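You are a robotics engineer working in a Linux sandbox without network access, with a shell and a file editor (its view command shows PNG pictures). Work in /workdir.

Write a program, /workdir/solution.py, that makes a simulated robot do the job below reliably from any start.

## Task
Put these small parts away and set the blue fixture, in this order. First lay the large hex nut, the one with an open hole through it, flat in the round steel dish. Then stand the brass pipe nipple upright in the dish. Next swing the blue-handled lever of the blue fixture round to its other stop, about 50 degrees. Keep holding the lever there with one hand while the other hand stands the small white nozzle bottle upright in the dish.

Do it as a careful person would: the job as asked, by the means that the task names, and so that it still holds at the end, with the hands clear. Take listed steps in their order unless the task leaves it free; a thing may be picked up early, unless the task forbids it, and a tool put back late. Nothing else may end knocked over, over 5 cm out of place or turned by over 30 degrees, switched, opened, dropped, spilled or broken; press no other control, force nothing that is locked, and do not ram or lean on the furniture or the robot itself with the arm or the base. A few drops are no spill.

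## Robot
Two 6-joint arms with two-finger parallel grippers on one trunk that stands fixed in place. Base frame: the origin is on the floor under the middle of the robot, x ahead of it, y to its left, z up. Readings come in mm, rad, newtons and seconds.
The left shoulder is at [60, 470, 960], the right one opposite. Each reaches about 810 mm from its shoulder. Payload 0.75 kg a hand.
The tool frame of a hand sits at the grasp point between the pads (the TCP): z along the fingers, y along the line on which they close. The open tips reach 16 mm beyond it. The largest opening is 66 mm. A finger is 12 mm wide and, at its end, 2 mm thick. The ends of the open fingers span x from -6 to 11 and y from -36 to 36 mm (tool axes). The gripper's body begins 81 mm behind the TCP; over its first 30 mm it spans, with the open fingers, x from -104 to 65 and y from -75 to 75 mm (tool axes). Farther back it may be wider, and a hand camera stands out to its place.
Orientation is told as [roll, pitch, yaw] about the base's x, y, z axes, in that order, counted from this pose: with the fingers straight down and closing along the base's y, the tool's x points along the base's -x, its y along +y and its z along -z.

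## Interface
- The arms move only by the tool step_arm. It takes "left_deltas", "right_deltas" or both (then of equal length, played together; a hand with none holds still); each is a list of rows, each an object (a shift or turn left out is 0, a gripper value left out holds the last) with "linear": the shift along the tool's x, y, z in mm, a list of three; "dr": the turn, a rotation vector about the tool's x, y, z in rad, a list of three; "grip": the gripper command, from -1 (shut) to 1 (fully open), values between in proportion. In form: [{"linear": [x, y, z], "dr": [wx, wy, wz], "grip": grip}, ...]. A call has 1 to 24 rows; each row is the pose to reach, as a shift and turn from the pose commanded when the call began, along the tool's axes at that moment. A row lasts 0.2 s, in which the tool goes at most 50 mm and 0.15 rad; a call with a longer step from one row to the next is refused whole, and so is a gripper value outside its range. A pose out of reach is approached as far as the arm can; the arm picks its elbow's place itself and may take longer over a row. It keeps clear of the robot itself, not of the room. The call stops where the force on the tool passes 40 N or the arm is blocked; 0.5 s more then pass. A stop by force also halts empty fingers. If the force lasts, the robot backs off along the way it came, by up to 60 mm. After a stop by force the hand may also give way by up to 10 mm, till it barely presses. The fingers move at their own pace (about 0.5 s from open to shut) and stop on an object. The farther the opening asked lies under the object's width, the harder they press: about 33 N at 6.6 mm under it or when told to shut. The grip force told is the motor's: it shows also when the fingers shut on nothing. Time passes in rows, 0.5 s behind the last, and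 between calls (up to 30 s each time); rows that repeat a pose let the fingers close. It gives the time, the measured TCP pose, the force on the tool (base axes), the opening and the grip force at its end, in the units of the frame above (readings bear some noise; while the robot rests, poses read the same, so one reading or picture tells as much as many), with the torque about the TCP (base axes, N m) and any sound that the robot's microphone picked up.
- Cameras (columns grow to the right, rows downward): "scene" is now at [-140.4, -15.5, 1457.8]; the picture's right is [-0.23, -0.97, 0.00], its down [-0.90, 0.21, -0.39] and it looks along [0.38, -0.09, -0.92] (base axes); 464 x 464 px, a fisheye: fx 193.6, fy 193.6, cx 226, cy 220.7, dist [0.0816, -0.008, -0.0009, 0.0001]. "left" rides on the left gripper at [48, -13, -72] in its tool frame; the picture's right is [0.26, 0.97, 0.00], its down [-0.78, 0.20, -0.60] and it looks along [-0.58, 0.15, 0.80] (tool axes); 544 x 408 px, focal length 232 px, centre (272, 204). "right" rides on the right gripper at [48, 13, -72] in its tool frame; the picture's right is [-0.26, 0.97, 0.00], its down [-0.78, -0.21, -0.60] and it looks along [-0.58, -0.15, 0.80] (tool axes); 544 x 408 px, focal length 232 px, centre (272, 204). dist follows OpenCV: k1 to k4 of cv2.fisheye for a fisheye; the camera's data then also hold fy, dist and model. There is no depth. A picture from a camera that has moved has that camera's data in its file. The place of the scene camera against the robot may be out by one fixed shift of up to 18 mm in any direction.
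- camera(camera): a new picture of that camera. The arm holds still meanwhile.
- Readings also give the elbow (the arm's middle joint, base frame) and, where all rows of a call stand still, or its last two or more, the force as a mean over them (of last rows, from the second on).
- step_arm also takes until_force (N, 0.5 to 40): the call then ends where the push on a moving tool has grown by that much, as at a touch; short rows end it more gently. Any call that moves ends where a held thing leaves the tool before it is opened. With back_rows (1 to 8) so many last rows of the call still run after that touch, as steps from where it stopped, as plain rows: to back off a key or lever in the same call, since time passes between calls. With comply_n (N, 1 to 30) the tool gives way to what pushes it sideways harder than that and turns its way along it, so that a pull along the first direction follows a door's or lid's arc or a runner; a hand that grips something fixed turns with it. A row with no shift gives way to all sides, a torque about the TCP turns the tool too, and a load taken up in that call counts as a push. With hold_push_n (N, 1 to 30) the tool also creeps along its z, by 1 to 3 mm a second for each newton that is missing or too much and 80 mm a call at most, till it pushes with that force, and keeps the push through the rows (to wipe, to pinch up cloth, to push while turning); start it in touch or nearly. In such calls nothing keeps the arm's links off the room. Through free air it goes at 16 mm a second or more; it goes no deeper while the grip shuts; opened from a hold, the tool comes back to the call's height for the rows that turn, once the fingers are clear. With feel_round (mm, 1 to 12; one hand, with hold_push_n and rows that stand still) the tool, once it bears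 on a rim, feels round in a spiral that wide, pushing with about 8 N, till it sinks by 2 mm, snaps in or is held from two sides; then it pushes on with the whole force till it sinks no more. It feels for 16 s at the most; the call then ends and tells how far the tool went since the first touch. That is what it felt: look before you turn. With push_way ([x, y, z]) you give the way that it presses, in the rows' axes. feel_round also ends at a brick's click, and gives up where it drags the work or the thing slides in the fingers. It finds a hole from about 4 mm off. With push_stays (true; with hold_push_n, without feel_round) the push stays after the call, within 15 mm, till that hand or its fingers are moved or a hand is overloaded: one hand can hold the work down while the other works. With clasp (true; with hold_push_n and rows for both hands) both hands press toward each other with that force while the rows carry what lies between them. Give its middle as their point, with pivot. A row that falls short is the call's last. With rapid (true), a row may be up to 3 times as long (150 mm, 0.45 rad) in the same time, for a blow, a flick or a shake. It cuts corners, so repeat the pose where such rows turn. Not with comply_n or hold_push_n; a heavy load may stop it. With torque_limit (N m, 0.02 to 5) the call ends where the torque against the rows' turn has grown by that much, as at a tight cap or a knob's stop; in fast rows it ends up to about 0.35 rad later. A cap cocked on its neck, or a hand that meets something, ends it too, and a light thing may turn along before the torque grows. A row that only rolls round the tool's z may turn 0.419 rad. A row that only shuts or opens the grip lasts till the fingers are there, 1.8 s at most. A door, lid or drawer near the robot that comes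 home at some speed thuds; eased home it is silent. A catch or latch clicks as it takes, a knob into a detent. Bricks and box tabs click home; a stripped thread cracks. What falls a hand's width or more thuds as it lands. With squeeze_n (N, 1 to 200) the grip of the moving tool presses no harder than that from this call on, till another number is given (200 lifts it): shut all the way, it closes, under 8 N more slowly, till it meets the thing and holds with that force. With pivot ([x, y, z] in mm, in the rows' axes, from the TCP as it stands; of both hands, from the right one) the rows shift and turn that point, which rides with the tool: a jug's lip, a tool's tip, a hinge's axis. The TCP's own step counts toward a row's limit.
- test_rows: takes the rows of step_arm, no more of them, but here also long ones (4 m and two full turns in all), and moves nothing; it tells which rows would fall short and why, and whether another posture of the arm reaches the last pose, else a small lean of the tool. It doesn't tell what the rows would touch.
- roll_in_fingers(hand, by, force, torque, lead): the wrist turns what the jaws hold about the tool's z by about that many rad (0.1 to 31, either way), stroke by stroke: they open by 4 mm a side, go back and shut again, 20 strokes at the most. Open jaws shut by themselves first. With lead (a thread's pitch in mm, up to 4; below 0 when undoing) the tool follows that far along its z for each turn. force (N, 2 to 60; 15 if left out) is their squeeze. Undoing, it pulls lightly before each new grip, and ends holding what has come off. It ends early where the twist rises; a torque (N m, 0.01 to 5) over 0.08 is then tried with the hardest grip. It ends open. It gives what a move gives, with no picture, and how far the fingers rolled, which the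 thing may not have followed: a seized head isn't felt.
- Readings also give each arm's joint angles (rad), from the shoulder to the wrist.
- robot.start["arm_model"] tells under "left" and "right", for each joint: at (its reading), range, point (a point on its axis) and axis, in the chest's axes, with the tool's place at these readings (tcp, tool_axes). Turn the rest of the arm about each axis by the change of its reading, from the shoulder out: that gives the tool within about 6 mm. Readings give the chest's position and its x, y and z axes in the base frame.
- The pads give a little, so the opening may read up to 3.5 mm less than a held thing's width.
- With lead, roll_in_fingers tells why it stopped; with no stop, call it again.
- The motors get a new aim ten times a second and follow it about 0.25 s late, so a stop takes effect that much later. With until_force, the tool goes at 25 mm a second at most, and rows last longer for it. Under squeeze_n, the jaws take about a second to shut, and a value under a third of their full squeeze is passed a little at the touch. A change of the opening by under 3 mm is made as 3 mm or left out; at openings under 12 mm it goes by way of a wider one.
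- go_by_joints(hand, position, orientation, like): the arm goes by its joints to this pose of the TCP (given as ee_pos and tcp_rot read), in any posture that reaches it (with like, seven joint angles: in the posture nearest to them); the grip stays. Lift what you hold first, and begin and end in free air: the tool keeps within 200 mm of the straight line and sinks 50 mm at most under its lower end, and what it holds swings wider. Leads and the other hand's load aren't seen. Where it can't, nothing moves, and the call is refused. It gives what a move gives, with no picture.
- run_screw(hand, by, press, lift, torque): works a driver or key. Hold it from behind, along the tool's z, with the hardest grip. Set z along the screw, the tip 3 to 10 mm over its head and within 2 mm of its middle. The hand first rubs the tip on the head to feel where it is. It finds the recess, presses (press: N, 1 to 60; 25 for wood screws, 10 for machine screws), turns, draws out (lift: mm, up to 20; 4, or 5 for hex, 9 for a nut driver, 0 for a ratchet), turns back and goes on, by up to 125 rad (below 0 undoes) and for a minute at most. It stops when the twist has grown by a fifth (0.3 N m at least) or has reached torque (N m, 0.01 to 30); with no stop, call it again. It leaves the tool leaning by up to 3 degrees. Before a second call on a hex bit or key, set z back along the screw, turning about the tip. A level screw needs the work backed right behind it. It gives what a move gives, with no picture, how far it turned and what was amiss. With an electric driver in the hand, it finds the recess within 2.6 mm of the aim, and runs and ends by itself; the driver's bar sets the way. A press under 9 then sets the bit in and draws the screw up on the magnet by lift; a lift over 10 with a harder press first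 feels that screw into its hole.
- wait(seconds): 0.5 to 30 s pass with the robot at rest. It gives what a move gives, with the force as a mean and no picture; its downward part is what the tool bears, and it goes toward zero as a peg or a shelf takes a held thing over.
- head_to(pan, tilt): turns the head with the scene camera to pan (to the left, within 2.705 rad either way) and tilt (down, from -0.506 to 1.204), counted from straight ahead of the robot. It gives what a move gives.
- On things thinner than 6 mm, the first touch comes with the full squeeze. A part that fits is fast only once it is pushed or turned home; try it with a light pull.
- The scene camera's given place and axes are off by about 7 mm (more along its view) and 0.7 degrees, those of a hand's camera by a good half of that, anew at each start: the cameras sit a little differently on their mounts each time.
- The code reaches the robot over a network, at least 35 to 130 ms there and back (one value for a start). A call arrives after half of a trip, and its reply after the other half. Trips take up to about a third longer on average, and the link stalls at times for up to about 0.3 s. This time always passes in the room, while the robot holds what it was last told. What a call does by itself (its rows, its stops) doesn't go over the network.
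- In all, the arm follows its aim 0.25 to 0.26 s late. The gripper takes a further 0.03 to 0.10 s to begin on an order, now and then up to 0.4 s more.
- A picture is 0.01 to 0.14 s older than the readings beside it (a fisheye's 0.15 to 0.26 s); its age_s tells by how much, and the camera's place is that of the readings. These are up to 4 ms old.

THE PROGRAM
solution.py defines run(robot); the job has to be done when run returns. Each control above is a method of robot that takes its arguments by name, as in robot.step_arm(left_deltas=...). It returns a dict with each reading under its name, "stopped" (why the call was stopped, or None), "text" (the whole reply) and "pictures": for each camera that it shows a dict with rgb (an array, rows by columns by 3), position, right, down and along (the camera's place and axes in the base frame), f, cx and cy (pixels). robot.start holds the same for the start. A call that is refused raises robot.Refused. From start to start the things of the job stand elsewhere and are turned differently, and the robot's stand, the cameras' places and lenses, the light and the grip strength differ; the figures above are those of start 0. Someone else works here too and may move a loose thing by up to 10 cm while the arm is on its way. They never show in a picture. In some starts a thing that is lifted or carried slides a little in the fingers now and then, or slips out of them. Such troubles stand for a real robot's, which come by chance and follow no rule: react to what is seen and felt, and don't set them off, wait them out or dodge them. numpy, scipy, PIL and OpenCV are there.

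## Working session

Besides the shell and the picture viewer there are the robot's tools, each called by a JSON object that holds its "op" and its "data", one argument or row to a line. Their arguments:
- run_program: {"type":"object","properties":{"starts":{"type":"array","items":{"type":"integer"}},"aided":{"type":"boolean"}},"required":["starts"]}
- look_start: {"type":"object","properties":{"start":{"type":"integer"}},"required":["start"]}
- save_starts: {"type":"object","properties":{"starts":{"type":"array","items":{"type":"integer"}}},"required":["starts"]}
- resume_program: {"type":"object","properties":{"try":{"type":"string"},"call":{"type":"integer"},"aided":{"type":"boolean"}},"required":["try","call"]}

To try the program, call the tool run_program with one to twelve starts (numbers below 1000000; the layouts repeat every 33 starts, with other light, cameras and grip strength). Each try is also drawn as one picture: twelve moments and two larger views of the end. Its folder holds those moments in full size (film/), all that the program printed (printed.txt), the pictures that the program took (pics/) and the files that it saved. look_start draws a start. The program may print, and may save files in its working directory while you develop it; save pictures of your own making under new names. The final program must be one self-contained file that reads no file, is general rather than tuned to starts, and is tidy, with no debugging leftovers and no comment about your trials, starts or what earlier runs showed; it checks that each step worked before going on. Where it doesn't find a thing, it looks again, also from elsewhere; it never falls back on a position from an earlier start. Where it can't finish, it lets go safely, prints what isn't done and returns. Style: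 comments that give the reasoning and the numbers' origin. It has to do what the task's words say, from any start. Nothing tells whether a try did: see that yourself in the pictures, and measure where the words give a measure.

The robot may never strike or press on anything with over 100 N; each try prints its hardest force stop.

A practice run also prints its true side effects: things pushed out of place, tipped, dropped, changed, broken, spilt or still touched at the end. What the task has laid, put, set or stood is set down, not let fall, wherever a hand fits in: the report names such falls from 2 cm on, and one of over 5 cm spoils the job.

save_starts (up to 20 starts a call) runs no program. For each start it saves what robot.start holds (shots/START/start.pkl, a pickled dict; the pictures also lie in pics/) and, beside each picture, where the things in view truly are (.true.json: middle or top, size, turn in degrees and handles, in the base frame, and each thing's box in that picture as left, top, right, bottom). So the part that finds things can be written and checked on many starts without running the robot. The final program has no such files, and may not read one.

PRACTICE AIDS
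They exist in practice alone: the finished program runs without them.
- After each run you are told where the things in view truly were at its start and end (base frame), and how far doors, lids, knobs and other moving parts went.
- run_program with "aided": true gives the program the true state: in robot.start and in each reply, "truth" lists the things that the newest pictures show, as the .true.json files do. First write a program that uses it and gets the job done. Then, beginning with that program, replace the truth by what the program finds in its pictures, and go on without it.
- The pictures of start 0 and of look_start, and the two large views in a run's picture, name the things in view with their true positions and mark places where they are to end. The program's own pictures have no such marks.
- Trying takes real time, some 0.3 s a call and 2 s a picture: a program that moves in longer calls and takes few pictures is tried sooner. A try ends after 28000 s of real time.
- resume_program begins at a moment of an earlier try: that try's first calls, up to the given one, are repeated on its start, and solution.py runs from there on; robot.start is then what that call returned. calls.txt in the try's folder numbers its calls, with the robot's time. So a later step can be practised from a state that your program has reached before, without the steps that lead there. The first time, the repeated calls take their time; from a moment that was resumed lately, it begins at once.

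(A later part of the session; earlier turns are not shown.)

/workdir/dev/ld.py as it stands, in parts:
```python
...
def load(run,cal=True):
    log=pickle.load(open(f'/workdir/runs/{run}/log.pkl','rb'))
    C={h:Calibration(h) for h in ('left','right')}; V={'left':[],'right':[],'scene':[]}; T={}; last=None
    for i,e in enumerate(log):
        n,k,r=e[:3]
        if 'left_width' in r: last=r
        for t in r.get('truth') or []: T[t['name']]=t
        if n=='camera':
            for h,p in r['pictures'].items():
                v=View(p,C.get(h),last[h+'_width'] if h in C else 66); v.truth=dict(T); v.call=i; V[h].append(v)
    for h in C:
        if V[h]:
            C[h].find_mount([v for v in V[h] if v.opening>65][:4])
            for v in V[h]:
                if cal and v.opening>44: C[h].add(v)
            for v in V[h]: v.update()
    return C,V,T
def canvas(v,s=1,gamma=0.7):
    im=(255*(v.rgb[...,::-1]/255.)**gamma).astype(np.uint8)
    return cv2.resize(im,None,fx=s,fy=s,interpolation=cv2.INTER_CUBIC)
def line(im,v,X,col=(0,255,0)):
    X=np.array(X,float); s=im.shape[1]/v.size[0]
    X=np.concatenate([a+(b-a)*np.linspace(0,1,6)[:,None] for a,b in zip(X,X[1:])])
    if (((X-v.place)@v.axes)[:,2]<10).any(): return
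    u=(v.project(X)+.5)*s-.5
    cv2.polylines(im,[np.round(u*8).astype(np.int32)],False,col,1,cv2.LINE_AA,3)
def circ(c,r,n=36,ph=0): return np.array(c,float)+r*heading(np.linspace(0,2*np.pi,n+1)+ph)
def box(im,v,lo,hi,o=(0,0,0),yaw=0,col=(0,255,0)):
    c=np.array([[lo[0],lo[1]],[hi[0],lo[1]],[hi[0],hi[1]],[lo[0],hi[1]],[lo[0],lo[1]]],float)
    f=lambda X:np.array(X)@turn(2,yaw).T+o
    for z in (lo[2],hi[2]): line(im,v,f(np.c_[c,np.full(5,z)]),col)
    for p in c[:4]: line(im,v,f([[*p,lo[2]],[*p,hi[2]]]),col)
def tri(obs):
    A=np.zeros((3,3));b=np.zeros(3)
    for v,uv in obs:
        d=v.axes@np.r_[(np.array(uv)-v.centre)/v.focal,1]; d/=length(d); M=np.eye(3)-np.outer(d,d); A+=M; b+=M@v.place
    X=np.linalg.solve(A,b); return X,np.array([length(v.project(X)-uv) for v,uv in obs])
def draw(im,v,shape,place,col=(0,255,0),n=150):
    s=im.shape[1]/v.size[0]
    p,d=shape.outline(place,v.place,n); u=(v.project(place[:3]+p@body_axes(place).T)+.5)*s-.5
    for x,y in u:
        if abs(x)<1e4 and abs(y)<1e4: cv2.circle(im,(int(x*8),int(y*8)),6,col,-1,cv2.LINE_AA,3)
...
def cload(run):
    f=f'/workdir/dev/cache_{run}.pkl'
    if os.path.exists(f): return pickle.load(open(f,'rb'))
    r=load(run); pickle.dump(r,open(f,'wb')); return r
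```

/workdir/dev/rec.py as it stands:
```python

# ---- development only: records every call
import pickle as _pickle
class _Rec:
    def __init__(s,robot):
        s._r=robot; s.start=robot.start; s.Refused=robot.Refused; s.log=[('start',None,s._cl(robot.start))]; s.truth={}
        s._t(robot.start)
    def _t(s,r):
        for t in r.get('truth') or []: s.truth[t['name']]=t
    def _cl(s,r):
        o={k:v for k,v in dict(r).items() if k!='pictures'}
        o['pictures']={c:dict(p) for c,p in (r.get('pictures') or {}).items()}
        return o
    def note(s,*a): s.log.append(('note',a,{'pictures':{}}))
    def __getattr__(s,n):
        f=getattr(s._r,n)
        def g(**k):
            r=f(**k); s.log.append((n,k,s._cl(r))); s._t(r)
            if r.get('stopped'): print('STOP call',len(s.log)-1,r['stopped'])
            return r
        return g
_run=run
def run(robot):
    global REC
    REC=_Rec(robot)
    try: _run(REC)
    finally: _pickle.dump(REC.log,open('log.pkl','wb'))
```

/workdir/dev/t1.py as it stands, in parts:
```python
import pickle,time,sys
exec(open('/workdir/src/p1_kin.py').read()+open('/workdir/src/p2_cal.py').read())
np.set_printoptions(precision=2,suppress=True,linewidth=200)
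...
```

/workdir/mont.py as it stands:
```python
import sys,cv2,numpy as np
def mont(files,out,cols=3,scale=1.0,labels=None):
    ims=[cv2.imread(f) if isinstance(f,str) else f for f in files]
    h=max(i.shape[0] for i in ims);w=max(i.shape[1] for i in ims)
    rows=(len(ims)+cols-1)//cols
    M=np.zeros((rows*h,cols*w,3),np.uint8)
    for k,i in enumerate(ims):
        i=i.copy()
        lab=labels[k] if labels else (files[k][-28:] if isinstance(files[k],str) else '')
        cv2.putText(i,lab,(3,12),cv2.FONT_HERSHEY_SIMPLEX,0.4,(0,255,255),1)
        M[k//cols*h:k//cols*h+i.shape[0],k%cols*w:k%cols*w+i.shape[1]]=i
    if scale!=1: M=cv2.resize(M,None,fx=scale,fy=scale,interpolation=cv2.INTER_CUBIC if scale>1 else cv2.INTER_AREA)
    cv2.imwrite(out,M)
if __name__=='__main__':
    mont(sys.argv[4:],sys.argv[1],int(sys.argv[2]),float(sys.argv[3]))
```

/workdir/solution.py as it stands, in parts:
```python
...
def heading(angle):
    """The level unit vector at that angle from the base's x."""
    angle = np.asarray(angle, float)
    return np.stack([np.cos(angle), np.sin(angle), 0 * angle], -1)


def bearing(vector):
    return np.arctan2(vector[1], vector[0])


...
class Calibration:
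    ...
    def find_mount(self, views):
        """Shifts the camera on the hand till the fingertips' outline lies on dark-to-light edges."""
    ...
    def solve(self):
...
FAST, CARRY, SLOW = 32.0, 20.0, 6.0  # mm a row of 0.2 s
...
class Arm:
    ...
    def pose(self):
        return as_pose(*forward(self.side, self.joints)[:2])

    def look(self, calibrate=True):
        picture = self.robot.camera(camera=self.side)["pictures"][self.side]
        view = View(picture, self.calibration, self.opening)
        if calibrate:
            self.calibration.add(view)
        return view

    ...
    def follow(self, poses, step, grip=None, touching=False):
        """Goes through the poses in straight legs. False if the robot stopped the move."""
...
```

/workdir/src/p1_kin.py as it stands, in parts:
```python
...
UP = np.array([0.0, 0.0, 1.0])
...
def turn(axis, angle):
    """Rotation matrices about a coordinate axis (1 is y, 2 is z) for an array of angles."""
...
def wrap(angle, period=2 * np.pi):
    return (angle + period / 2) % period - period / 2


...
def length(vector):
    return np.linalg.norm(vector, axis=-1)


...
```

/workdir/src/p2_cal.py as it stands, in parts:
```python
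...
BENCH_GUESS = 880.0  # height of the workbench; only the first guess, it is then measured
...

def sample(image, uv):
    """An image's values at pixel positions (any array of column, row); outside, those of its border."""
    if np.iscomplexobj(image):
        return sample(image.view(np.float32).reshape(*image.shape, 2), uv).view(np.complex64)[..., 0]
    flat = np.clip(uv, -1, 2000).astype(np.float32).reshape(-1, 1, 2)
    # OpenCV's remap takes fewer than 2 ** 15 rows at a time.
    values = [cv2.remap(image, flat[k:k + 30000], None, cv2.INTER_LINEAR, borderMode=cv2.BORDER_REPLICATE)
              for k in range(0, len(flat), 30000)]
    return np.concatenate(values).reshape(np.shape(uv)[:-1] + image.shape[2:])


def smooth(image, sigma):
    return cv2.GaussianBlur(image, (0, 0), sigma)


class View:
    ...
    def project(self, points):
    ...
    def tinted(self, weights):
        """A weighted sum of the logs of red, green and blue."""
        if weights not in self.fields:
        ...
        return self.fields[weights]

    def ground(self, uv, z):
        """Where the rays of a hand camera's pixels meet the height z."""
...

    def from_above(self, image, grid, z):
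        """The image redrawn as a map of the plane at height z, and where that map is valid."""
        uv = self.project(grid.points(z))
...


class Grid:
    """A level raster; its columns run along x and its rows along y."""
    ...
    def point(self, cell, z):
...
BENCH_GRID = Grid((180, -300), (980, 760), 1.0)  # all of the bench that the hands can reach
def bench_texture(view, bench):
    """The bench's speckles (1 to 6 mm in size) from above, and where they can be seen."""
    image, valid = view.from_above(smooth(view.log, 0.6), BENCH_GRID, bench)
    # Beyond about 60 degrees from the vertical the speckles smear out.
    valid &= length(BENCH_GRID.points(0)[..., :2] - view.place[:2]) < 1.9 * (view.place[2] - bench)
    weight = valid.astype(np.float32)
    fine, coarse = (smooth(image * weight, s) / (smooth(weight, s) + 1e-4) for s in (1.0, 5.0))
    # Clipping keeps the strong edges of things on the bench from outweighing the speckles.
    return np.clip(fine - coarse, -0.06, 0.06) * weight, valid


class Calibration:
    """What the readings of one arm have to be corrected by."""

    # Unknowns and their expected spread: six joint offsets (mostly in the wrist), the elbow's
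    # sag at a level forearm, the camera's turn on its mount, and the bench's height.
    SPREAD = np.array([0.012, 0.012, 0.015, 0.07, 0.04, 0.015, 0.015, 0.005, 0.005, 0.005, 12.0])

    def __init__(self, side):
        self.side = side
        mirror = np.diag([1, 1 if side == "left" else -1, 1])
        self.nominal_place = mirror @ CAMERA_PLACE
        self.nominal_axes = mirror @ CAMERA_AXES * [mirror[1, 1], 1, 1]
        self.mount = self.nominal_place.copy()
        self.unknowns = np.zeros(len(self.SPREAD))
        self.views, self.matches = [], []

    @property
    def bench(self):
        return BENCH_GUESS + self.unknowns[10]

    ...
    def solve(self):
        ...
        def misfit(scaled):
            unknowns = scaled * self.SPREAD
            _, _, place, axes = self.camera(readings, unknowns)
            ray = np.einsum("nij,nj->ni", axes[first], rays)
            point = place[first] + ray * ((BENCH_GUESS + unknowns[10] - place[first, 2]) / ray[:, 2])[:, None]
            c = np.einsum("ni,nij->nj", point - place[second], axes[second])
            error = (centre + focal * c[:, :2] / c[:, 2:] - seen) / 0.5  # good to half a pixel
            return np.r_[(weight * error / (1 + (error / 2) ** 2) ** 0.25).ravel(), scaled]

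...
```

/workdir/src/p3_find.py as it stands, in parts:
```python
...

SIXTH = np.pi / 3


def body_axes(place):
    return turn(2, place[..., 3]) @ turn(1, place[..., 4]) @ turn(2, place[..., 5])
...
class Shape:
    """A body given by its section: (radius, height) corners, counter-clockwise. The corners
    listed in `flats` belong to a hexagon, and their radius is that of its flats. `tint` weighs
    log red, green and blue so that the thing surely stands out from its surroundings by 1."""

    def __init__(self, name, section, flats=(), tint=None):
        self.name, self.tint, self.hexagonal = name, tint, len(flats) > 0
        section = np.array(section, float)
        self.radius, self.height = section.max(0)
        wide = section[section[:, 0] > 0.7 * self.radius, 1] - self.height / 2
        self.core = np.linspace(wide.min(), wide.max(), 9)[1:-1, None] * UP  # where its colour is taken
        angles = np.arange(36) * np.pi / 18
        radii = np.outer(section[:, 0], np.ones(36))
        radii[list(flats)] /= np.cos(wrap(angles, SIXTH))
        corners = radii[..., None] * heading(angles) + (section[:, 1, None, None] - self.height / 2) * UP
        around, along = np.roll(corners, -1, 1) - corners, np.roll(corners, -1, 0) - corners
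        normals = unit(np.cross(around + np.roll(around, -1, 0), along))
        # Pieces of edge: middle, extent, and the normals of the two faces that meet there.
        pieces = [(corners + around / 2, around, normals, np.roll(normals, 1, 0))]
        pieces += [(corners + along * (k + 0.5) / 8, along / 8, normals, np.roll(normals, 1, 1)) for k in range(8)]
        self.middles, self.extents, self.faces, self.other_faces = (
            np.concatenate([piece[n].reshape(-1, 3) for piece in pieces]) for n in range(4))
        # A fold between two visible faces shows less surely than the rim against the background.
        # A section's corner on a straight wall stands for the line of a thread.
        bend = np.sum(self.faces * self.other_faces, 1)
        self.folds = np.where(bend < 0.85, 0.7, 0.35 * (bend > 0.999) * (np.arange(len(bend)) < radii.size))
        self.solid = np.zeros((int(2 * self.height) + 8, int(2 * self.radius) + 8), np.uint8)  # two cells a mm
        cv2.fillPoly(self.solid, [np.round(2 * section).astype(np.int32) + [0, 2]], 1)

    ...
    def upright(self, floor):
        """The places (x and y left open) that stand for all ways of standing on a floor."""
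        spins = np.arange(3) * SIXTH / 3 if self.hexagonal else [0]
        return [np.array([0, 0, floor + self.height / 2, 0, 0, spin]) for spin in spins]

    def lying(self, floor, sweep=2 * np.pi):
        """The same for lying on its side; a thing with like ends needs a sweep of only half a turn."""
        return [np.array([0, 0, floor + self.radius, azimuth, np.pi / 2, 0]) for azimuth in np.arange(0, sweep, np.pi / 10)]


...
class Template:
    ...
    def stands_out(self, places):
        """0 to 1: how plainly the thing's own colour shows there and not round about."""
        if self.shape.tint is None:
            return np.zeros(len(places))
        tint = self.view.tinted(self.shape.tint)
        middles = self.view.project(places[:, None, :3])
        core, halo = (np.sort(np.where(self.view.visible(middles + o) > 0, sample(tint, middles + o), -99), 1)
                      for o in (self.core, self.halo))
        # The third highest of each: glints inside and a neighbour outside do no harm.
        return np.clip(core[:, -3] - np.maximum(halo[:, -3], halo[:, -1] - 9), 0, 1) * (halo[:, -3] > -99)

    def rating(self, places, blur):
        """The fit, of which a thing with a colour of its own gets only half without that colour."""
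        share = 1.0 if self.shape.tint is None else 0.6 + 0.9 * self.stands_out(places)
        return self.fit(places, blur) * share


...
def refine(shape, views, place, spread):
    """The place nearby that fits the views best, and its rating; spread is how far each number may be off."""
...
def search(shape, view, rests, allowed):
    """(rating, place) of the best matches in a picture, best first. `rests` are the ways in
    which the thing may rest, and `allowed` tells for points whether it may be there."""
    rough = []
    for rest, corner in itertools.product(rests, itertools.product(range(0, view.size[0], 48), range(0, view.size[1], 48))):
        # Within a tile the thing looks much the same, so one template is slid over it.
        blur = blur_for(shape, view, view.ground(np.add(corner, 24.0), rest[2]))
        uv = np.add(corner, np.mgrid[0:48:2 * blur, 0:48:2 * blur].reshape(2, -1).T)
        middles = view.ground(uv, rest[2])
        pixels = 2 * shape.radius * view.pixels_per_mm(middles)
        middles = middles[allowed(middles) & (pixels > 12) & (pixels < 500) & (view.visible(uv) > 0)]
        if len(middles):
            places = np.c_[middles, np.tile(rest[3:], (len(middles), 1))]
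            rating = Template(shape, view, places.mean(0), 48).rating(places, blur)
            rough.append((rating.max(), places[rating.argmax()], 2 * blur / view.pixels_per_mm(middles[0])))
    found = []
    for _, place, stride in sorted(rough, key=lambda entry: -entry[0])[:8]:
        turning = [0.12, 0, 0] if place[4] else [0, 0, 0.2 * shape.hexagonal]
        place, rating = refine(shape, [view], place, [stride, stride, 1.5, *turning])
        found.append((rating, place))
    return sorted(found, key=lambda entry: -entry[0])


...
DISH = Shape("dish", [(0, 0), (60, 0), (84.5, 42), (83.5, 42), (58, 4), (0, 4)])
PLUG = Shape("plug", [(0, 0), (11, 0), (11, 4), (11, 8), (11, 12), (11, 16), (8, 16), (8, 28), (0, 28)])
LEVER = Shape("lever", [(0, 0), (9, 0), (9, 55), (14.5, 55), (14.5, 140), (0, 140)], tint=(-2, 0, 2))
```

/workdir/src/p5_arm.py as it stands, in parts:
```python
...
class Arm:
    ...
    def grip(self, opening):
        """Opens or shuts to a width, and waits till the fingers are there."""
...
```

View /workdir/v/a.png

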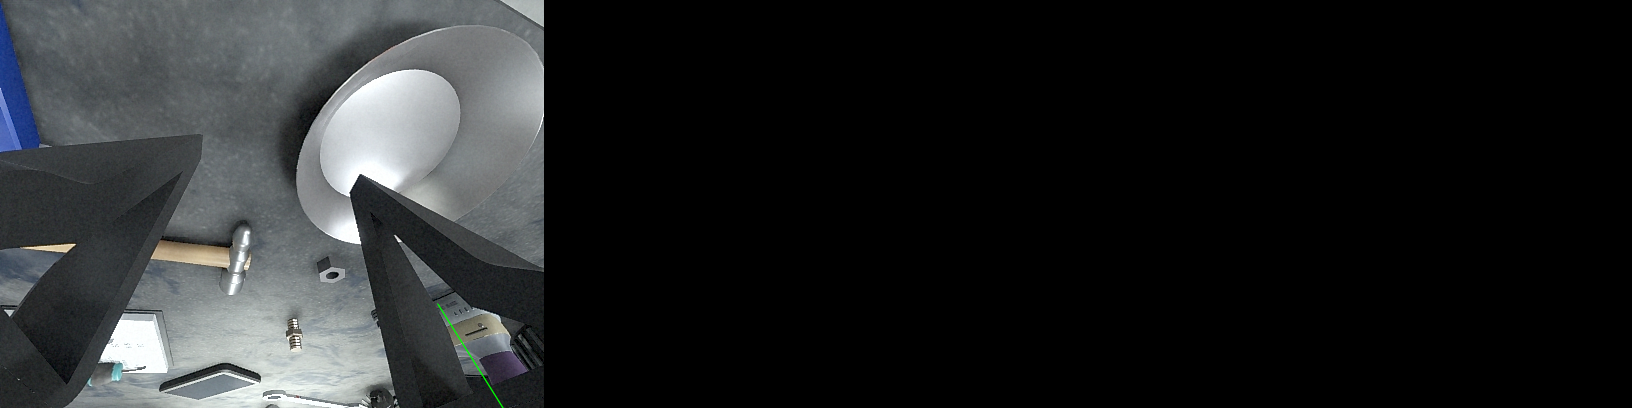

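```bash
cd /workdir; cat > dev/e5.py <<'E'
def run(robot):
    np.set_printoptions(precision=1,suppress=True)
    L,R=Arm(robot,'left'),Arm(robot,'right')
    T=lambda n:[t for k,t in robot.truth.items() if n in k][0]
    def go(a,p):
        p=np.array(p,float); a.follow([p],FAST); return a.look()
    if L.pose[0]>340: L.follow([[300,L.pose[1],1115,0,0]],FAST)
    V=[go(L,p) for p in ([270,390,1100,-0.5,0.1],[300,280,1090,-0.5,0.25],[390,270,1060,-0.2,0.55],[400,370,1040,0.1,0.8],[400,420,1050,0.55,1.1],[480,290,1060,0.9,1.1],[520,290,1040,0.3,0.7])]
    L.calibration.find_mount(V); L.calibration.solve()
    go(L,[330,300,1090,-0.6,0.3])
    V=[go(R,p) for p in ([480,-300,1120,-0.6,0.0],[540,-270,1090,1.0,0.2],[570,-210,1060,1.0,0.25],[560,-290,1070,0.6,0.15])]
    R.calibration.find_mount(V); R.calibration.solve()
    t=T('swing'); pv=np.array(t['pivot']); a0=bearing(np.array(t['handles'][0])-pv)
    go(R,np.r_[pv+30*heading(a0)+[0,0,190],a0,0]); go(R,np.r_[pv+90*heading(a0)+[0,0,130],a0,0]);go(R,np.r_[pv+115*heading(a0)+[0,0,60],a0,0.1])
    for a in (L,R): print([len(m[1]) for m in a.calibration.matches],a.calibration.unknowns[:6]*57.3,a.calibration.bench)
E
cat src/p*.py dev/e5.py dev/rec.py > solution.py
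```

```text
(no output)
```

{"op": "run_program", "data": {
  "starts": [8,18,23],
  "aided": true
}}

```text
start 8: the program ran to its end; ended at 45 s after 30 calls; force stops 0; side effects: none; picture: runs/007_start8/film.png
truly, at the start (base frame, mm): heavy hex nut middle [508.0, 270.0, 888.0], turned 27.0 degrees; steel sorting dish middle [351.0, 220.0, 901.0], turned 168.0 degrees; brass pipe nipple middle [750.0, 387.0, 903.0], turned 174.0 degrees; blue holding fixture swing arm middle [527.0, -458.0, 896.0], turned to 0.0 degrees (shut 0.0, open 50.0); thread lock bottle middle [340.0, -200.0, 1002.0], turned 90.0 degrees; hammer middle [565.0, -20.0, 896.0], turned 94.0 degrees
truly, at the end (base frame, mm): heavy hex nut middle [508.0, 270.0, 888.0], turned 27.0 degrees; steel sorting dish middle [351.0, 220.0, 901.0], turned 168.0 degrees; brass pipe nipple middle [750.0, 387.0, 903.0], turned 174.0 degrees; blue holding fixture swing arm middle [527.0, -458.0, 896.0], turned to 0.0 degrees (shut 0.0, open 50.0); thread lock bottle middle [340.0, -200.0, 1002.0], turned 90.0 degrees; impact driver middle [604.0, 501.0, 1031.0], turned -22.0 degrees; hammer middle [565.0, -20.0, 896.0], turned 94.0 degrees; impact driver socket middle [681.0, 470.0, 1105.0], turned to 0.0 degrees (shut 0.0, open 360.0); battery pack middle [613.0, 497.0, 901.0], turned -22.0 degrees
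truly, parts that move: blue holding fixture swing arm turns from 0 (shut) to 50 (open) degrees: 0 at the start, 0 to 0 on the way, 0 at the end; impact driver socket turns from 0 (shut) to 360 (open) degrees: 0 at the start, 0 to 0 on the way, 0 at the end; impact driver trigger slides from 0 (shut) to 6 (open) mm: -0 at the start, -0 to -0 on the way, -0 at the end; impact driver battery catch turns from 0 (shut) to 12 (open) degrees: -0 at the start, -0 to -0 on the way, -0 at the end
[60, 166, 158, 205, 202, 48, 87, 48, 228, 123, 176] [ 0.  -0.1  0.3  4.2  0.4 -0.3] 878.1874438261527
[197, 146, 198, 136, 130] [ 0.  -0.3  0.  -0.3  0.1 -0.3] 880.9422812288788

start 18: the program ran to its end; ended at 43 s after 30 calls; force stops 0; side effects: none; picture: runs/007_start18/film.png
truly, at the start (base frame, mm): heavy hex nut middle [605.0, 490.0, 888.0], turned 116.0 degrees; steel sorting dish middle [370.0, 336.0, 901.0], turned -159.0 degrees; brass pipe nipple middle [749.0, 574.0, 903.0], turned 42.0 degrees; blue holding fixture swing arm middle [527.0, -308.0, 896.0], turned to 0.0 degrees (shut 0.0, open 50.0); thread lock bottle middle [340.0, -50.0, 1002.0], turned 90.0 degrees; impact driver middle [604.0, 651.0, 1031.0], turned -22.0 degrees; battery pack middle [613.0, 647.0, 901.0], turned -22.0 degrees
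truly, at the end (base frame, mm): heavy hex nut middle [605.0, 490.0, 888.0], turned 116.0 degrees; steel sorting dish middle [370.0, 336.0, 901.0], turned -159.0 degrees; brass pipe nipple middle [749.0, 574.0, 903.0], turned 42.0 degrees; blue holding fixture swing arm middle [527.0, -308.0, 896.0], turned to 0.0 degrees (shut 0.0, open 50.0); thread lock bottle middle [340.0, -50.0, 1002.0], turned 90.0 degrees; hammer middle [565.0, 130.0, 896.0], turned 94.0 degrees; impact driver middle [604.0, 651.0, 1031.0], turned -22.0 degrees
truly, parts that move: blue holding fixture swing arm turns from 0 (shut) to 50 (open) degrees: 0 at the start, 0 to 0 on the way, 0 at the end; impact driver trigger slides from 0 (shut) to 6 (open) mm: -0 at the start, -0 to -0 on the way, -0 at the end; impact driver socket turns from 0 (shut) to 360 (open) degrees: 0 at the start, 0 to 0 on the way, 0 at the end; impact driver battery catch turns from 0 (shut) to 12 (open) degrees: -0 at the start, -0 to -0 on the way, -0 at the end
[72, 131, 106, 238, 179, 46, 72, 31, 270, 132, 101] [ 0.  -0.2  0.1 -0.   0.1  0.3] 881.1104482494852
[78, 110, 67, 62, 62, 29] [-0.  -1.3 -2.8  1.   3.8 -0. ] 901.3678513163053

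start 23: the program ran to its end; ended at 46 s after 30 calls; force stops 0; side effects: none; picture: runs/007_start23/film.png
truly, at the start (base frame, mm): heavy hex nut middle [620.0, 423.0, 888.0], turned 175.0 degrees; steel sorting dish middle [455.0, 208.0, 901.0], turned -91.0 degrees; brass pipe nipple middle [691.0, 347.0, 903.0], turned 4.0 degrees; blue holding fixture swing arm middle [577.0, -358.0, 896.0], turned to 0.0 degrees (shut 0.0, open 50.0); thread lock bottle middle [390.0, -100.0, 1002.0], turned 90.0 degrees; hammer middle [615.0, 80.0, 896.0], turned 94.0 degrees
truly, at the end (base frame, mm): heavy hex nut middle [620.0, 423.0, 888.0], turned 175.0 degrees; steel sorting dish middle [455.0, 208.0, 901.0], turned -91.0 degrees; brass pipe nipple middle [691.0, 347.0, 903.0], turned 4.0 degrees; blue holding fixture swing arm middle [577.0, -358.0, 896.0], turned to 0.0 degrees (shut 0.0, open 50.0); thread lock bottle middle [390.0, -100.0, 1002.0], turned 90.0 degrees; hammer middle [615.0, 80.0, 896.0], turned 94.0 degrees; impact driver middle [654.0, 601.0, 1031.0], turned -22.0 degrees
truly, parts that move: blue holding fixture swing arm turns from 0 (shut) to 50 (open) degrees: 0 at the start, 0 to 0 on the way, 0 at the end; impact driver socket turns from 0 (shut) to 360 (open) degrees: 0 at the start, 0 to 0 on the way, 0 at the end; impact driver trigger slides from 0 (shut) to 6 (open) mm: -0 at the start, -0 to -0 on the way, -0 at the end
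[73, 105, 104, 240, 217, 58, 106, 98, 236, 105, 105] [ 0.  -0.4  0.7 -2.3 -3.4 -0.2] 876.0784856694835
[97, 130, 67, 109, 56, 12] [ 0.   0.3 -0.8 -3.4  0.2  1.3] 878.0200626316738
```

```bash
cd /workdir; cat > dev/c3.py <<'E'
exec(open('/workdir/dev/ld.py').read())
ims=[]
for run in ('007_start8','007_start18'):
    C,V,T=cload(run)
    for v in V['left'][4:7]: ims.append(canvas(v))
for run in ('007_start8','007_start18'):
    C,V,T=cload(run)
    for k in ((0,4,5) if run.endswith('t8') else (0,1,2)): ims.append(canvas(V['right'][k]))
mont(ims,'v/a.png',3)
E
python3 dev/c3.py
```

```text
(no output)
```

View /workdir/v/a.png

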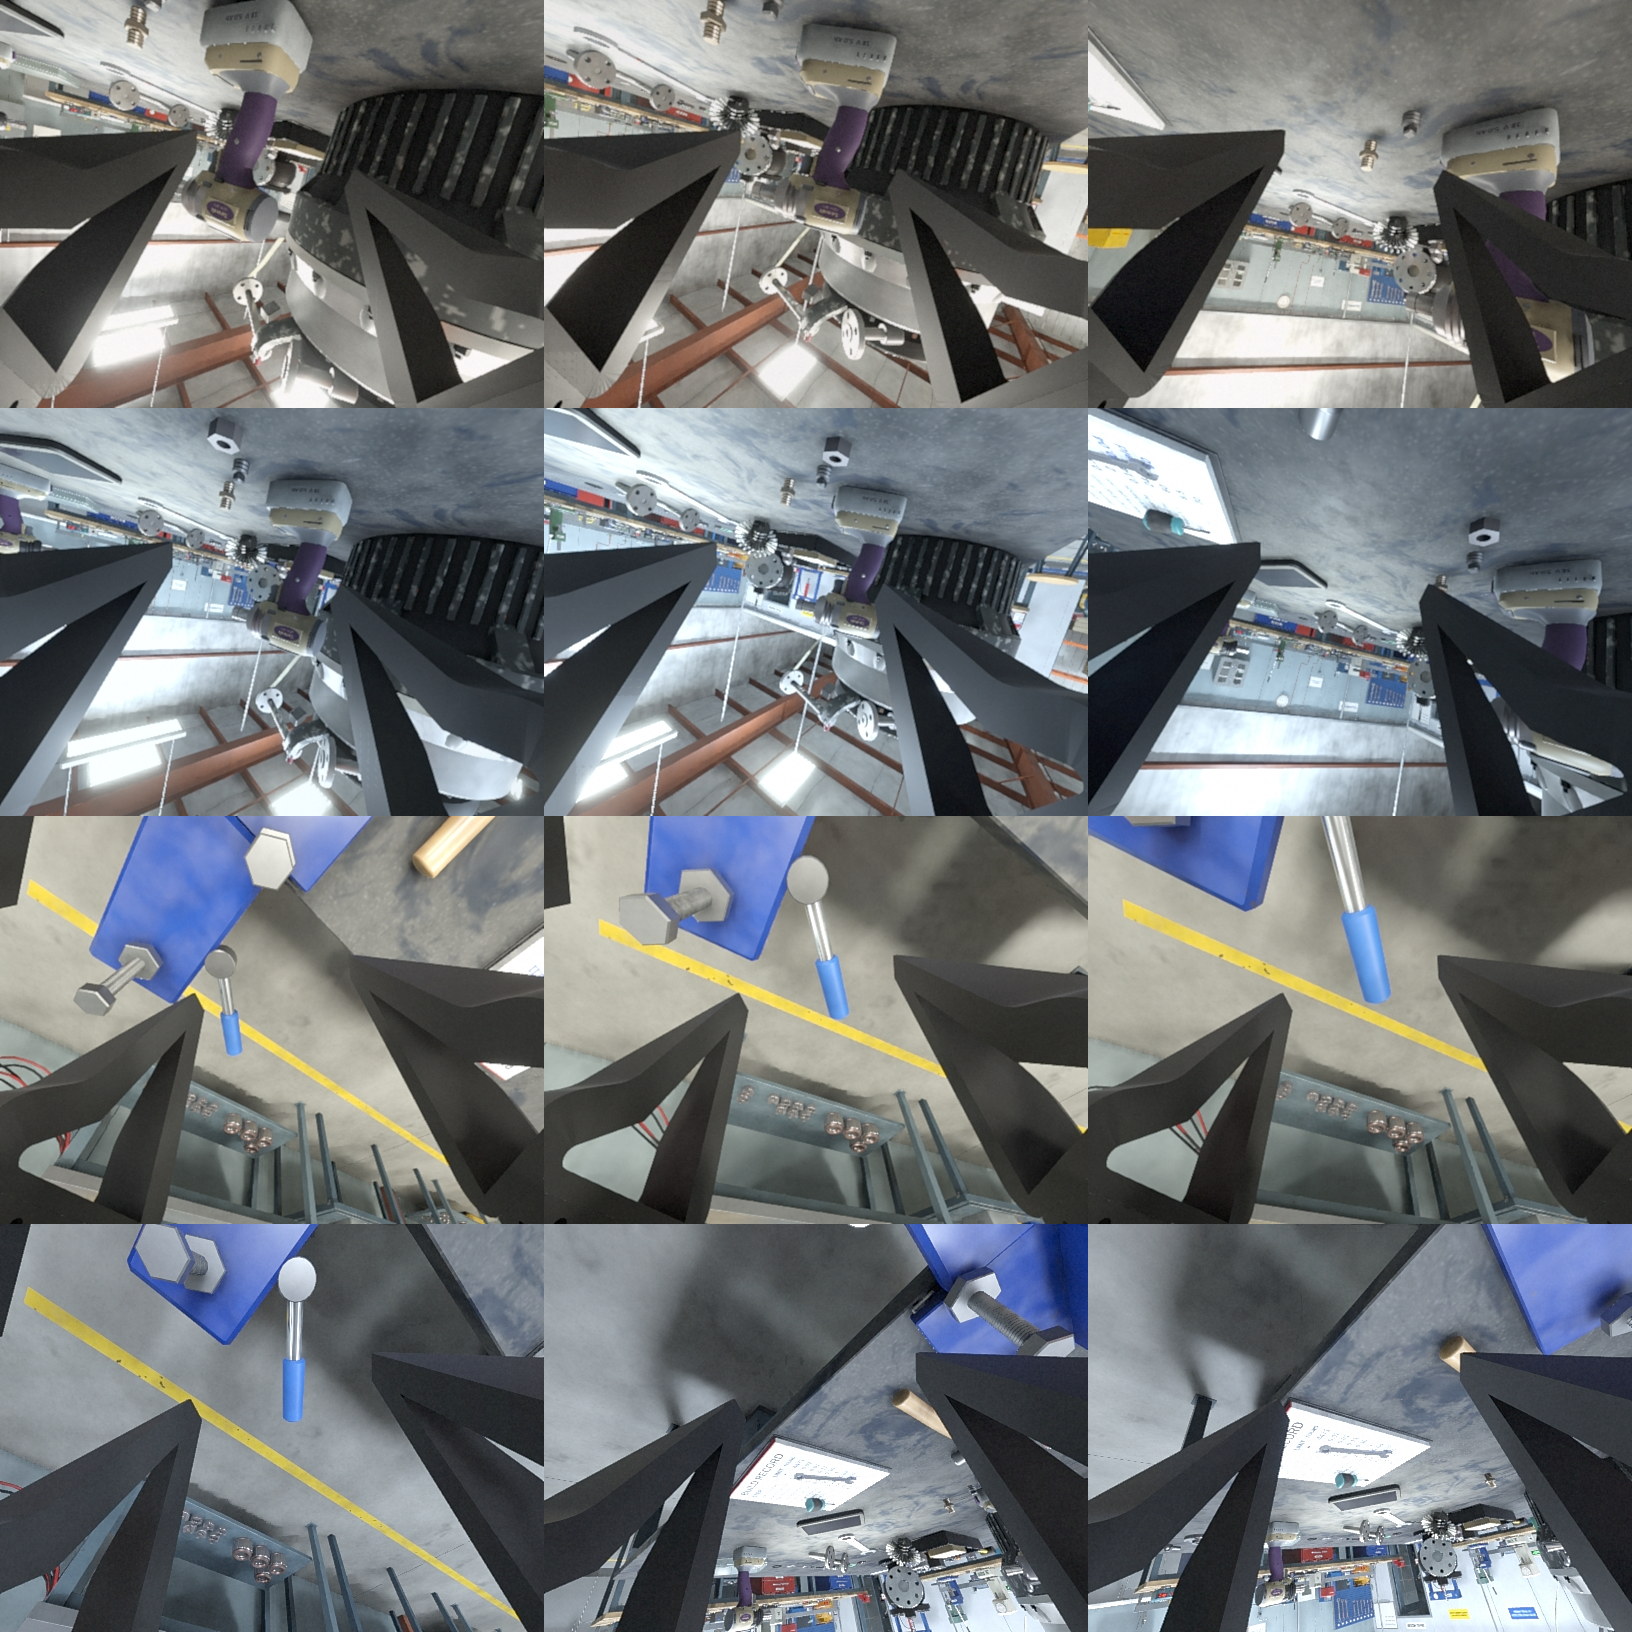

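```bash
cd /workdir; python3 - <<'E'
s=open('/workdir/src/p2_cal.py').read()
s=s.replace('''    weight = valid.astype(np.float32)
    fine, coarse''','''    # The fixture's mottled blue plates are level too, but higher; the bench is grey.
    blueness = view.tinted((-1, 0, 1))
    valid &= view.from_above(blueness, BENCH_GRID, bench)[0] < np.percentile(blueness, 25) + 0.45
    weight = valid.astype(np.float32)
    fine, coarse''')
s=s.replace('''    # Unknowns and their expected spread: six joint offsets (mostly in the wrist), the elbow's
    # sag at a level forearm, the camera's turn on its mount, and the bench's height.
    SPREAD = np.array([0.012, 0.012, 0.015, 0.07, 0.04, 0.015, 0.015, 0.005, 0.005, 0.005, 12.0])

    def __init__(self, side):
        self.side = side
''','''    def __init__(self, side):
        self.side = side
        # Unknowns and their expected spread: six joint offsets (mostly in the wrist), the elbow's
        # sag at a level forearm, the camera's turn on its mount, and the bench's height.
        self.spread = np.array([0.012, 0.012, 0.015, 0.07, 0.04, 0.03, 0.015, 0.005, 0.005, 0.005, 12.0])
        self.bench_guess = BENCH_GUESS
''')
s=s.replace("np.zeros(len(self.SPREAD))","np.zeros(len(self.spread))").replace("self.SPREAD","self.spread")
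s=s.replace("return BENCH_GUESS + self.unknowns[10]","return self.bench_guess + self.unknowns[10]").replace("((BENCH_GUESS + unknowns[10]","((self.bench_guess + unknowns[10]")
open('/workdir/src/p2_cal.py','w').write(s)
s=open('/workdir/dev/ld.py').read()
s=s.replace("    for h in C:\n        if V[h]:","    for h in C:\n        if h=='right': C[h].bench_guess=C['left'].bench; C[h].spread[10]=3\n        if V[h]:")
open('/workdir/dev/ld.py','w').write(s)
E
rm dev/cache_*; cat > dev/c4.py <<'E'
exec(open('/workdir/dev/ld.py').read())
for r in ('005_start12','005_start18','005_start1','006_start0','007_start8','007_start18','007_start23'):
    C,V,T=cload(r); print(r,C['left'].bench,C['right'].bench,C['right'].unknowns[:6]*57.3,[len(m[1]) for m in C['right'].matches])
C,V,T=cload('005_start12'); R=V['right']
for n,o in dict(lb=[(0,(222,178)),(1,(275,117))],mb=[(2,(233,202)),(3,(380,118))],rb=[(2,(22,143)),(3,(88,83))],hub=[(2,(146,154)),(3,(223,121))],tip=[(0,(113,69)),(2,(331,120))],spc=[(2,(66,135)),(3,(141,119))]).items():
    print(n,tri([(R[i],u) for i,u in o]))
for u in [(242,25),(420,52),(383,131),(240,117)]: print('top',R[2].ground(np.array(u,float),963))
for u in [(10,32),(66,135),(235,62),(230,148)]: print('side',R[2].ground(np.array(u,float),945))
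for u in [(440,63),(408,120),(360,181),(242,173)]: print('lower',R[2].ground(np.array(u,float),935))
# lever
def mk(x): return Shape('lever',[(0,0),(x[0],0),(x[0],55),(x[1]-2,55),(x[1],57),(x[1],53+x[2]),(x[1]-2,55+x[2]),(0,55+x[2])],tint=(-2,0,2))
O=[]
for r in ('007_start8','007_start23','006_start0'):
    C,V,T=cload(r); vs=V['right'][4:7] if r[:3]=='007' else V['right'][4:6]
    c=search(LEVER,vs[0],LEVER.lying(C['right'].bench+1.5),lambda p:length(p[:,:2]-[530,-380])<150); print(c[0][0],c[0][1],c[1][0])
    O.append([vs,c[0][1]])
x=np.array([9,14.5,85.])
def val(x,keep=False):
    s=mk(x); t=[]
    for o in O:
        p,f=refine(s,o[0],o[1],[2,2,2,.01,0,0]); t.append(f)
        if keep:o[1]=p
    return np.mean(t)
val(x,True);best=val(x,True)
for step in (2,1,.5):
    for i in range(3):
        for sg in (1,-1):
            while True:
                y=x.copy(); y[i]+=sg*step; f=val(y)
                if f>best+1e-3: x=y; best=val(x,True)
                else: break
    print(x,best)
ims=[]
HUB=Shape('hub',[(0,0),(20,0),(20,30),(0,30)])
for vs,p in O:
    print(p[:3],np.degrees(p[3]))
    im=canvas(vs[0],1.5); draw(im,vs[0],mk(x),p); 
    for d in (90,):
        line(im,vs[0],circ(p[:3]-d*heading(p[3])+[0,0,15],20),(0,0,255))
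    ims.append(im[:400,200:700])
mont(ims,'v/a.png',3)
E
python3 dev/c4.py
```

```text
005_start12 878.7818750069051 875.5570343469429 [-0.   0.4 -0.4 -0.9  0.7  2.1] [139, 136, 135, 57, 85]
005_start18 879.8219685211335 879.185569855071 [ 0.  -0.  -0.3  4.7 -1.1  0.3] [47, 35]
005_start1 881.1603916979134 875.8407503106592 [-0.   0.4 -0.7  1.1  0.4 -4.6] [68, 53, 71, 48, 60]
006_start0 875.382213290709 875.9030138862473 [-0.   0.2  0.1 -1.4  1.  -3.1] [17, 162, 26, 85, 119, 38]
007_start8 878.3224844628905 879.0730600319483 [ 0.  -0.2  0.1 -0.3 -0.1 -0.3] [212, 153, 222, 158, 134]
007_start18 880.8665327784703 887.3741227275965 [-0.  -1.  -1.4  1.4  2.3  0.1] [67, 129, 74, 66, 49, 25]
007_start23 876.0491155649429 876.171182128151 [ 0.   0.4 -0.4 -3.1 -0.2  1.5] [72, 138, 50, 125, 67, 12]
lb (array([ 435.4,  -88.6, 1015.5]), array([0.8, 1.1]))
mb (array([ 448.2, -271. , 1019.7]), array([0.6, 0.9]))
rb (array([ 399.5, -447.7, 1013.7]), array([1.8, 2.1]))
hub (array([ 476.9, -402.1,  902.2]), array([0.8, 0.9]))
tip (array([ 342.6, -199.7, 1035.9]), array([0., 0.]))
spc (array([ 458.8, -496.5,  900.7]), array([1., 1.]))
top [ 304.1 -269.3  963. ]
top [ 303.4 -110.9  963. ]
top [ 379.6 -108.5  963. ]
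top [ 380.6 -268.1  963. ]
side [ 335.8 -463.7  945. ]
side [ 430.9 -462.5  945. ]
side [ 335.4 -275.3  945. ]
side [ 429.4 -279.4  945. ]
lower [313.5 -65.9 935. ]
lower [375.1 -65.8 935. ]
lower [472.9 -87.1 935. ]
lower [ 474.  -263.1  935. ]
0.5185158080336232 [ 535.8 -466.4  895.4    5.4    1.6    0. ] 0.45561078497460866
0.5035919764381984 [ 408.1 -370.4  892.1    1.6    1.6    0. ] 0.413582074663185
0.5517851014285591 [ 570.3 -465.8  891.1    2.3    1.6    0. ] 0.5378673028476035
[ 7.  14.5 85. ] 0.5241893128183116
[ 8.  13.5 83. ] 0.5635455740719955
[ 8.5 13.5 83. ] 0.5720546544952488
[ 538.8 -470.5  895.4] 311.0069684308775
[ 407.8 -369.4  892.3] 90.36372989754508
[ 571.1 -467.   892.3] 131.40919376418293
```

View /workdir/v/a.png

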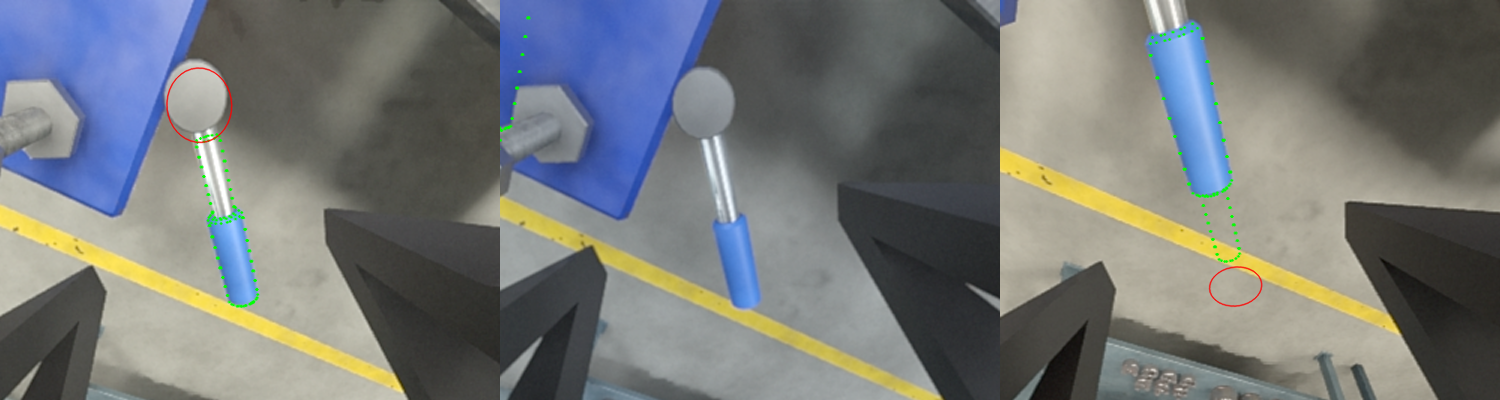

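```bash
cd /workdir; python3 - <<'E'
s=open('/workdir/src/p2_cal.py').read()
s=s.replace('''    # The fixture's mottled blue plates are level too, but higher; the bench is grey.
    blueness = view.tinted((-1, 0, 1))
    valid &= view.from_above(blueness, BENCH_GRID, bench)[0] < np.percentile(blueness, 25) + 0.45
''','''    # The fixture's mottled blue plates and printed white paper are level too, but lie higher.
    blueness = view.tinted(BLUE)
    white = cv2.morphologyEx((view.rgb.min(2) > 225).astype(np.uint8), cv2.MORPH_OPEN, np.ones((3, 3), np.uint8))
    other = (blueness > np.percentile(blueness, 25) + 0.45) | (cv2.dilate(white, np.ones((11, 11), np.uint8)) > 0)
    valid &= view.from_above(other.astype(np.float32), BENCH_GRID, bench)[0] < 0.5
''')
s=s.replace('''

def sample(image, uv):''','''BLUE = (-1, 0, 1)  # weights of log red, green and blue: 0 on grey, about 1 on the fixture and its lever


def sample(image, uv):''')
open('/workdir/src/p2_cal.py','w').write(s)

s=open('/workdir/src/p3_find.py').read()
s=s.replace('''SIXTH = np.pi / 3
''','''SIXTH = np.pi / 3
ANGLES = np.arange(36) * np.pi / 18
HEXAGON = 1 / np.cos(wrap(ANGLES, SIXTH))  # radius at each angle over that of the flats
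''')
s=s.replace('''    """A body given by its section: (radius, height) corners, counter-clockwise. The corners
    listed in `flats` belong to a hexagon, and their radius is that of its flats. `tint` weighs
    log red, green and blue so that the thing surely stands out from its surroundings by 1."""

    def __init__(self, name, section, flats=(), tint=None):
        self.name, self.tint, self.hexagonal = name, tint, len(flats) > 0
''','''    """A body given by its section: (radius, height) corners, counter-clockwise. It is round, but
    for the corners listed in `flats`, whose radius is scaled by `plan`. `tint` weighs log red,
    green and blue so that the thing surely stands out from its surroundings by 1."""

    def __init__(self, name, section, flats=(), plan=HEXAGON, tint=None):
        self.name, self.tint = name, tint
        self.spins = [0] if not flats else ANGLES[:6:2] if plan is HEXAGON else ANGLES[:18]
''')
s=s.replace('''        angles = np.arange(36) * np.pi / 18
        radii = np.outer(section[:, 0], np.ones(36))
        radii[list(flats)] /= np.cos(wrap(angles, SIXTH))
        corners = radii[..., None] * heading(angles)''','''        radii = np.outer(section[:, 0], np.ones(36))
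        radii[list(flats)] *= plan
        corners = radii[..., None] * heading(ANGLES)''')
s=s.replace('''        spins = np.arange(3) * SIXTH / 3 if self.hexagonal else [0]
        return [np.array([0, 0, floor + self.height / 2, 0, 0, spin]) for spin in spins]

    def lying(self, floor, sweep=2 * np.pi):
        """The same for lying on its side; a thing with like ends needs a sweep of only half a turn."""
        return [np.array([0, 0, floor + self.radius, azimuth, np.pi / 2, 0]) for azimuth in np.arange(0, sweep, np.pi / 10)]
''','''        return [np.array([0, 0, floor + self.height / 2, 0, 0, spin]) for spin in self.spins]

    def lying(self, floor):
        """The same for lying on its side."""
        return [np.array([0, 0, floor + self.radius, azimuth, np.pi / 2, 0]) for azimuth in ANGLES[:18 if self.reversible else 36]]
''')
s=s.replace('''        wide = section[section''','''        self.reversible = all((r, self.height - h) in map(tuple, section) for r, h in section)  # its ends are alike
        wide = section[section''')
s=s.replace('''        # The third highest of each: glints inside and a neighbour outside do no harm.
        return np.clip(core[:, -3] - np.maximum(halo[:, -3], halo[:, -1] - 9), 0, 1) * (halo[:, -3] > -99)
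''','''        # Not the very highest of each, so that a glint inside or a neighbour outside does no harm.
        return np.clip(core[:, -3] - halo[:, -2], 0, 1) * (halo[:, -6] > -99)
''')
s=s.replace('''"""The fit, of which a thing with a colour of its own gets only half without that colour."""''','''"""The fit; for a thing with a colour of its own, raised where that shows and lowered where not."""''')
s=s.replace("[0, 0, 0.2 * shape.hexagonal]","[0, 0, 0.2 * (len(shape.spins) > 1)]")
a=s.index('PLUG = Shape')
s=s[:a]+'''# The lever's steel rod, from the rim of its hub on, and its blue grip.
LEVER = Shape("lever", [(0, 0), (8.5, 0), (8.5, 56), (12, 56), (14, 58), (14, 137), (12, 139), (0, 139)], tint=(-2, 0, 2))
HUB = Shape("hub", [(0, 0), (20, 0), (20, 20), (0, 20)])
HUB_TO_LEVER = 20 + LEVER.height / 2  # from the pivot to the middle of that shape
LEVER_HEIGHT = 16.0  # of its axis over the bench
# The battery on which the impact driver stands: 122 by 80 mm, with rounded corners.
BATTERY = Shape("battery", [(0, 0), (40, 0), (40, 42), (0, 42)], flats=(1, 2),
                plan=((np.cos(ANGLES) * 40 / 61) ** 10 + np.sin(ANGLES) ** 10) ** -0.1)


def find_lever(view, bench):
    """(rating, place) of the lever, or None: a blue bar of its grip's size, with the rod at one end."""
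    grid, z = Grid((300, -750), (850, -50), 1.5), bench + LEVER_HEIGHT
    blueness, valid = view.from_above(view.tinted(BLUE), grid, z)
    blue = valid & (blueness > np.percentile(view.tinted(BLUE), 25) + 0.45)
    found = []
    for contour in cv2.findContours(blue.astype(np.uint8), cv2.RETR_EXTERNAL, cv2.CHAIN_APPROX_SIMPLE)[0]:
        cell, sides, degrees = cv2.minAreaRect(contour)
        if 18 < min(sides) * grid.step < 50 and 60 < max(sides) * grid.step < 130:
            along = np.radians(degrees + 90 * (sides[1] > sides[0]))
            for azimuth in (wrap(along), wrap(along + np.pi)):
                middle = grid.point(cell, z) - LEVER.core[:, 2].mean() * heading(azimuth)
                found.append(refine(LEVER, [view], np.r_[middle, azimuth, np.pi / 2, 0], [4, 4, 3, 0.04, 0, 0])[::-1])
    return max(found, key=lambda entry: entry[0], default=None)


def find_driver(view, bench):
    """(rating, place) of the impact driver's battery, or None: a box with the purple grip over it."""
    purple = np.minimum(view.tinted((1, -1, 0)), view.tinted((0, -1, 1))) > 0.15  # the one colour with least green
    purple = smooth(purple * view.clear, 3.0)
    # The grip is purple from about 100 to 170 mm over the bench.
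    found = search(BATTERY, view, BATTERY.upright(bench), lambda p: (p[:, 0] < 900) & (sample(purple, view.project(p + 110 * UP)) > 0.15))
    return found[0] if found else None
'''
open('/workdir/src/p3_find.py','w').write(s)
E
rm dev/cache_*; cat > dev/c5.py <<'E'
exec(open('/workdir/dev/ld.py').read())
ims=[]
for r in ('007_start8','007_start18','007_start23'):
    C,V,T=cload(r); print(r,C['left'].bench,C['right'].bench,C['right'].unknowns[:6]*57.3,[len(m[1]) for m in C['right'].matches])
    t=[t for n,t in T.items() if 'swing' in n][0]
    for k in (0,4,5):
        v=V['right'][k]; f=find_lever(v,C['right'].bench)
        if not f: print('none'); continue
        p=f[1]; pv=p[:3]-HUB_TO_LEVER*heading(p[3]); h,hf=refine(HUB,[v],np.r_[pv,0,0,0],[3,3,1,0,0,0])
        print('  lever %.2f'%f[0],pv-t['pivot'],'%.1f'%np.degrees(p[3]),'hub %.2f'%hf,h[:3]-t['pivot'])
        if k==4: im=canvas(v); draw(im,v,LEVER,p); draw(im,v,HUB,h,(0,0,255),60); ims.append(im)
    for k in (4,5):
        v=V['left'][k]; t0=time.time(); f=find_driver(v,C['left'].bench)
        print('  driver',f and ('%.2f'%f[0],f[1][:3]-np.array(t['pivot'])-[138,897,5],np.degrees(f[1][5])),time.time()-t0)
        im=canvas(v)
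        if f:
            p=f[1]; draw(im,v,BATTERY,p); o=[p[0],p[1],C['left'].bench]
            box(im,v,(-88,-36,188),(88,36,261),o,p[5],(0,0,255)); box(im,v,(-45,-22,85),(45,22,188),o,p[5],(255,0,255))
        ims.append(im)
mont(ims,'v/a.png',3)
E
python3 dev/c5.py
```

```text
007_start8 878.2010562446634 878.8682919399157 [ 0.  -0.2  0.2 -0.3 -0.1 -0.3] [265, 212, 220, 212, 202]
  lever 0.63 [ 4.5 -4.6 -4.4] -49.0 hub 0.63 [-0.3 -1.2 -4.6]
  lever 0.67 [ 5.1 -2.3 -2.5] -49.2 hub 0.69 [ 0.7  0.2 -3.4]
  lever 0.99 [ 5.2 -2.2 -1.9] -49.1 hub 0.00 [ 5.1 -1.8 -1.9]
  driver ('0.47', array([-0.3, 18.4, -1.8]), np.float64(161.34433526525132)) 0.6118474006652832
  driver ('0.62', array([-2.2, 22.7, -2.5]), np.float64(157.96082723998603)) 0.6140210628509521
007_start18 880.7702667690016 887.4465166823605 [-0.  -1.  -1.3  1.4  2.   0.1] [68, 158, 83, 64, 56, 19]
  lever 0.63 [ -3.4 -17.8   9.4] -46.4 hub 0.56 [ -6.5 -11.2   8.2]
  lever 0.49 [ -0.8 -18.5   9.2] -46.4 hub 0.68 [ -5.8 -10.    8.5]
  lever 0.79 [-1.3 -9.3 11.3] -46.7 hub 0.00 [-1.7 -8.6 11.3]
  driver ('0.24', array([ 198.7, -350.5,    1. ]), np.float64(147.6600852243303)) 0.41150689125061035
  driver None 0.2936997413635254
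007_start23 875.6800744414646 876.5652348502326 [ 0.   0.3 -0.4 -3.2 -0.1  1.6] [61, 156, 56, 159, 81, 12]
  lever 0.72 [  9.1 -11.5  -3.9] -48.6 hub 0.49 [ 7.2 -7.5 -4.3]
  lever 0.62 [  9.6 -11.5  -4.1] -49.2 hub 0.71 [ 6.  -8.  -4.3]
  lever 0.83 [  9.9 -11.9  -4.3] -49.6 hub 0.00 [ 7.6 -7.5 -4.3]
  driver ('0.45', array([ 9.8, -5. , -5.2]), np.float64(162.8854189524226)) 0.5055825710296631
  driver ('0.57', array([ 9.7, -0.3, -5.4]), np.float64(154.51617228364827)) 0.4964015483856201
```

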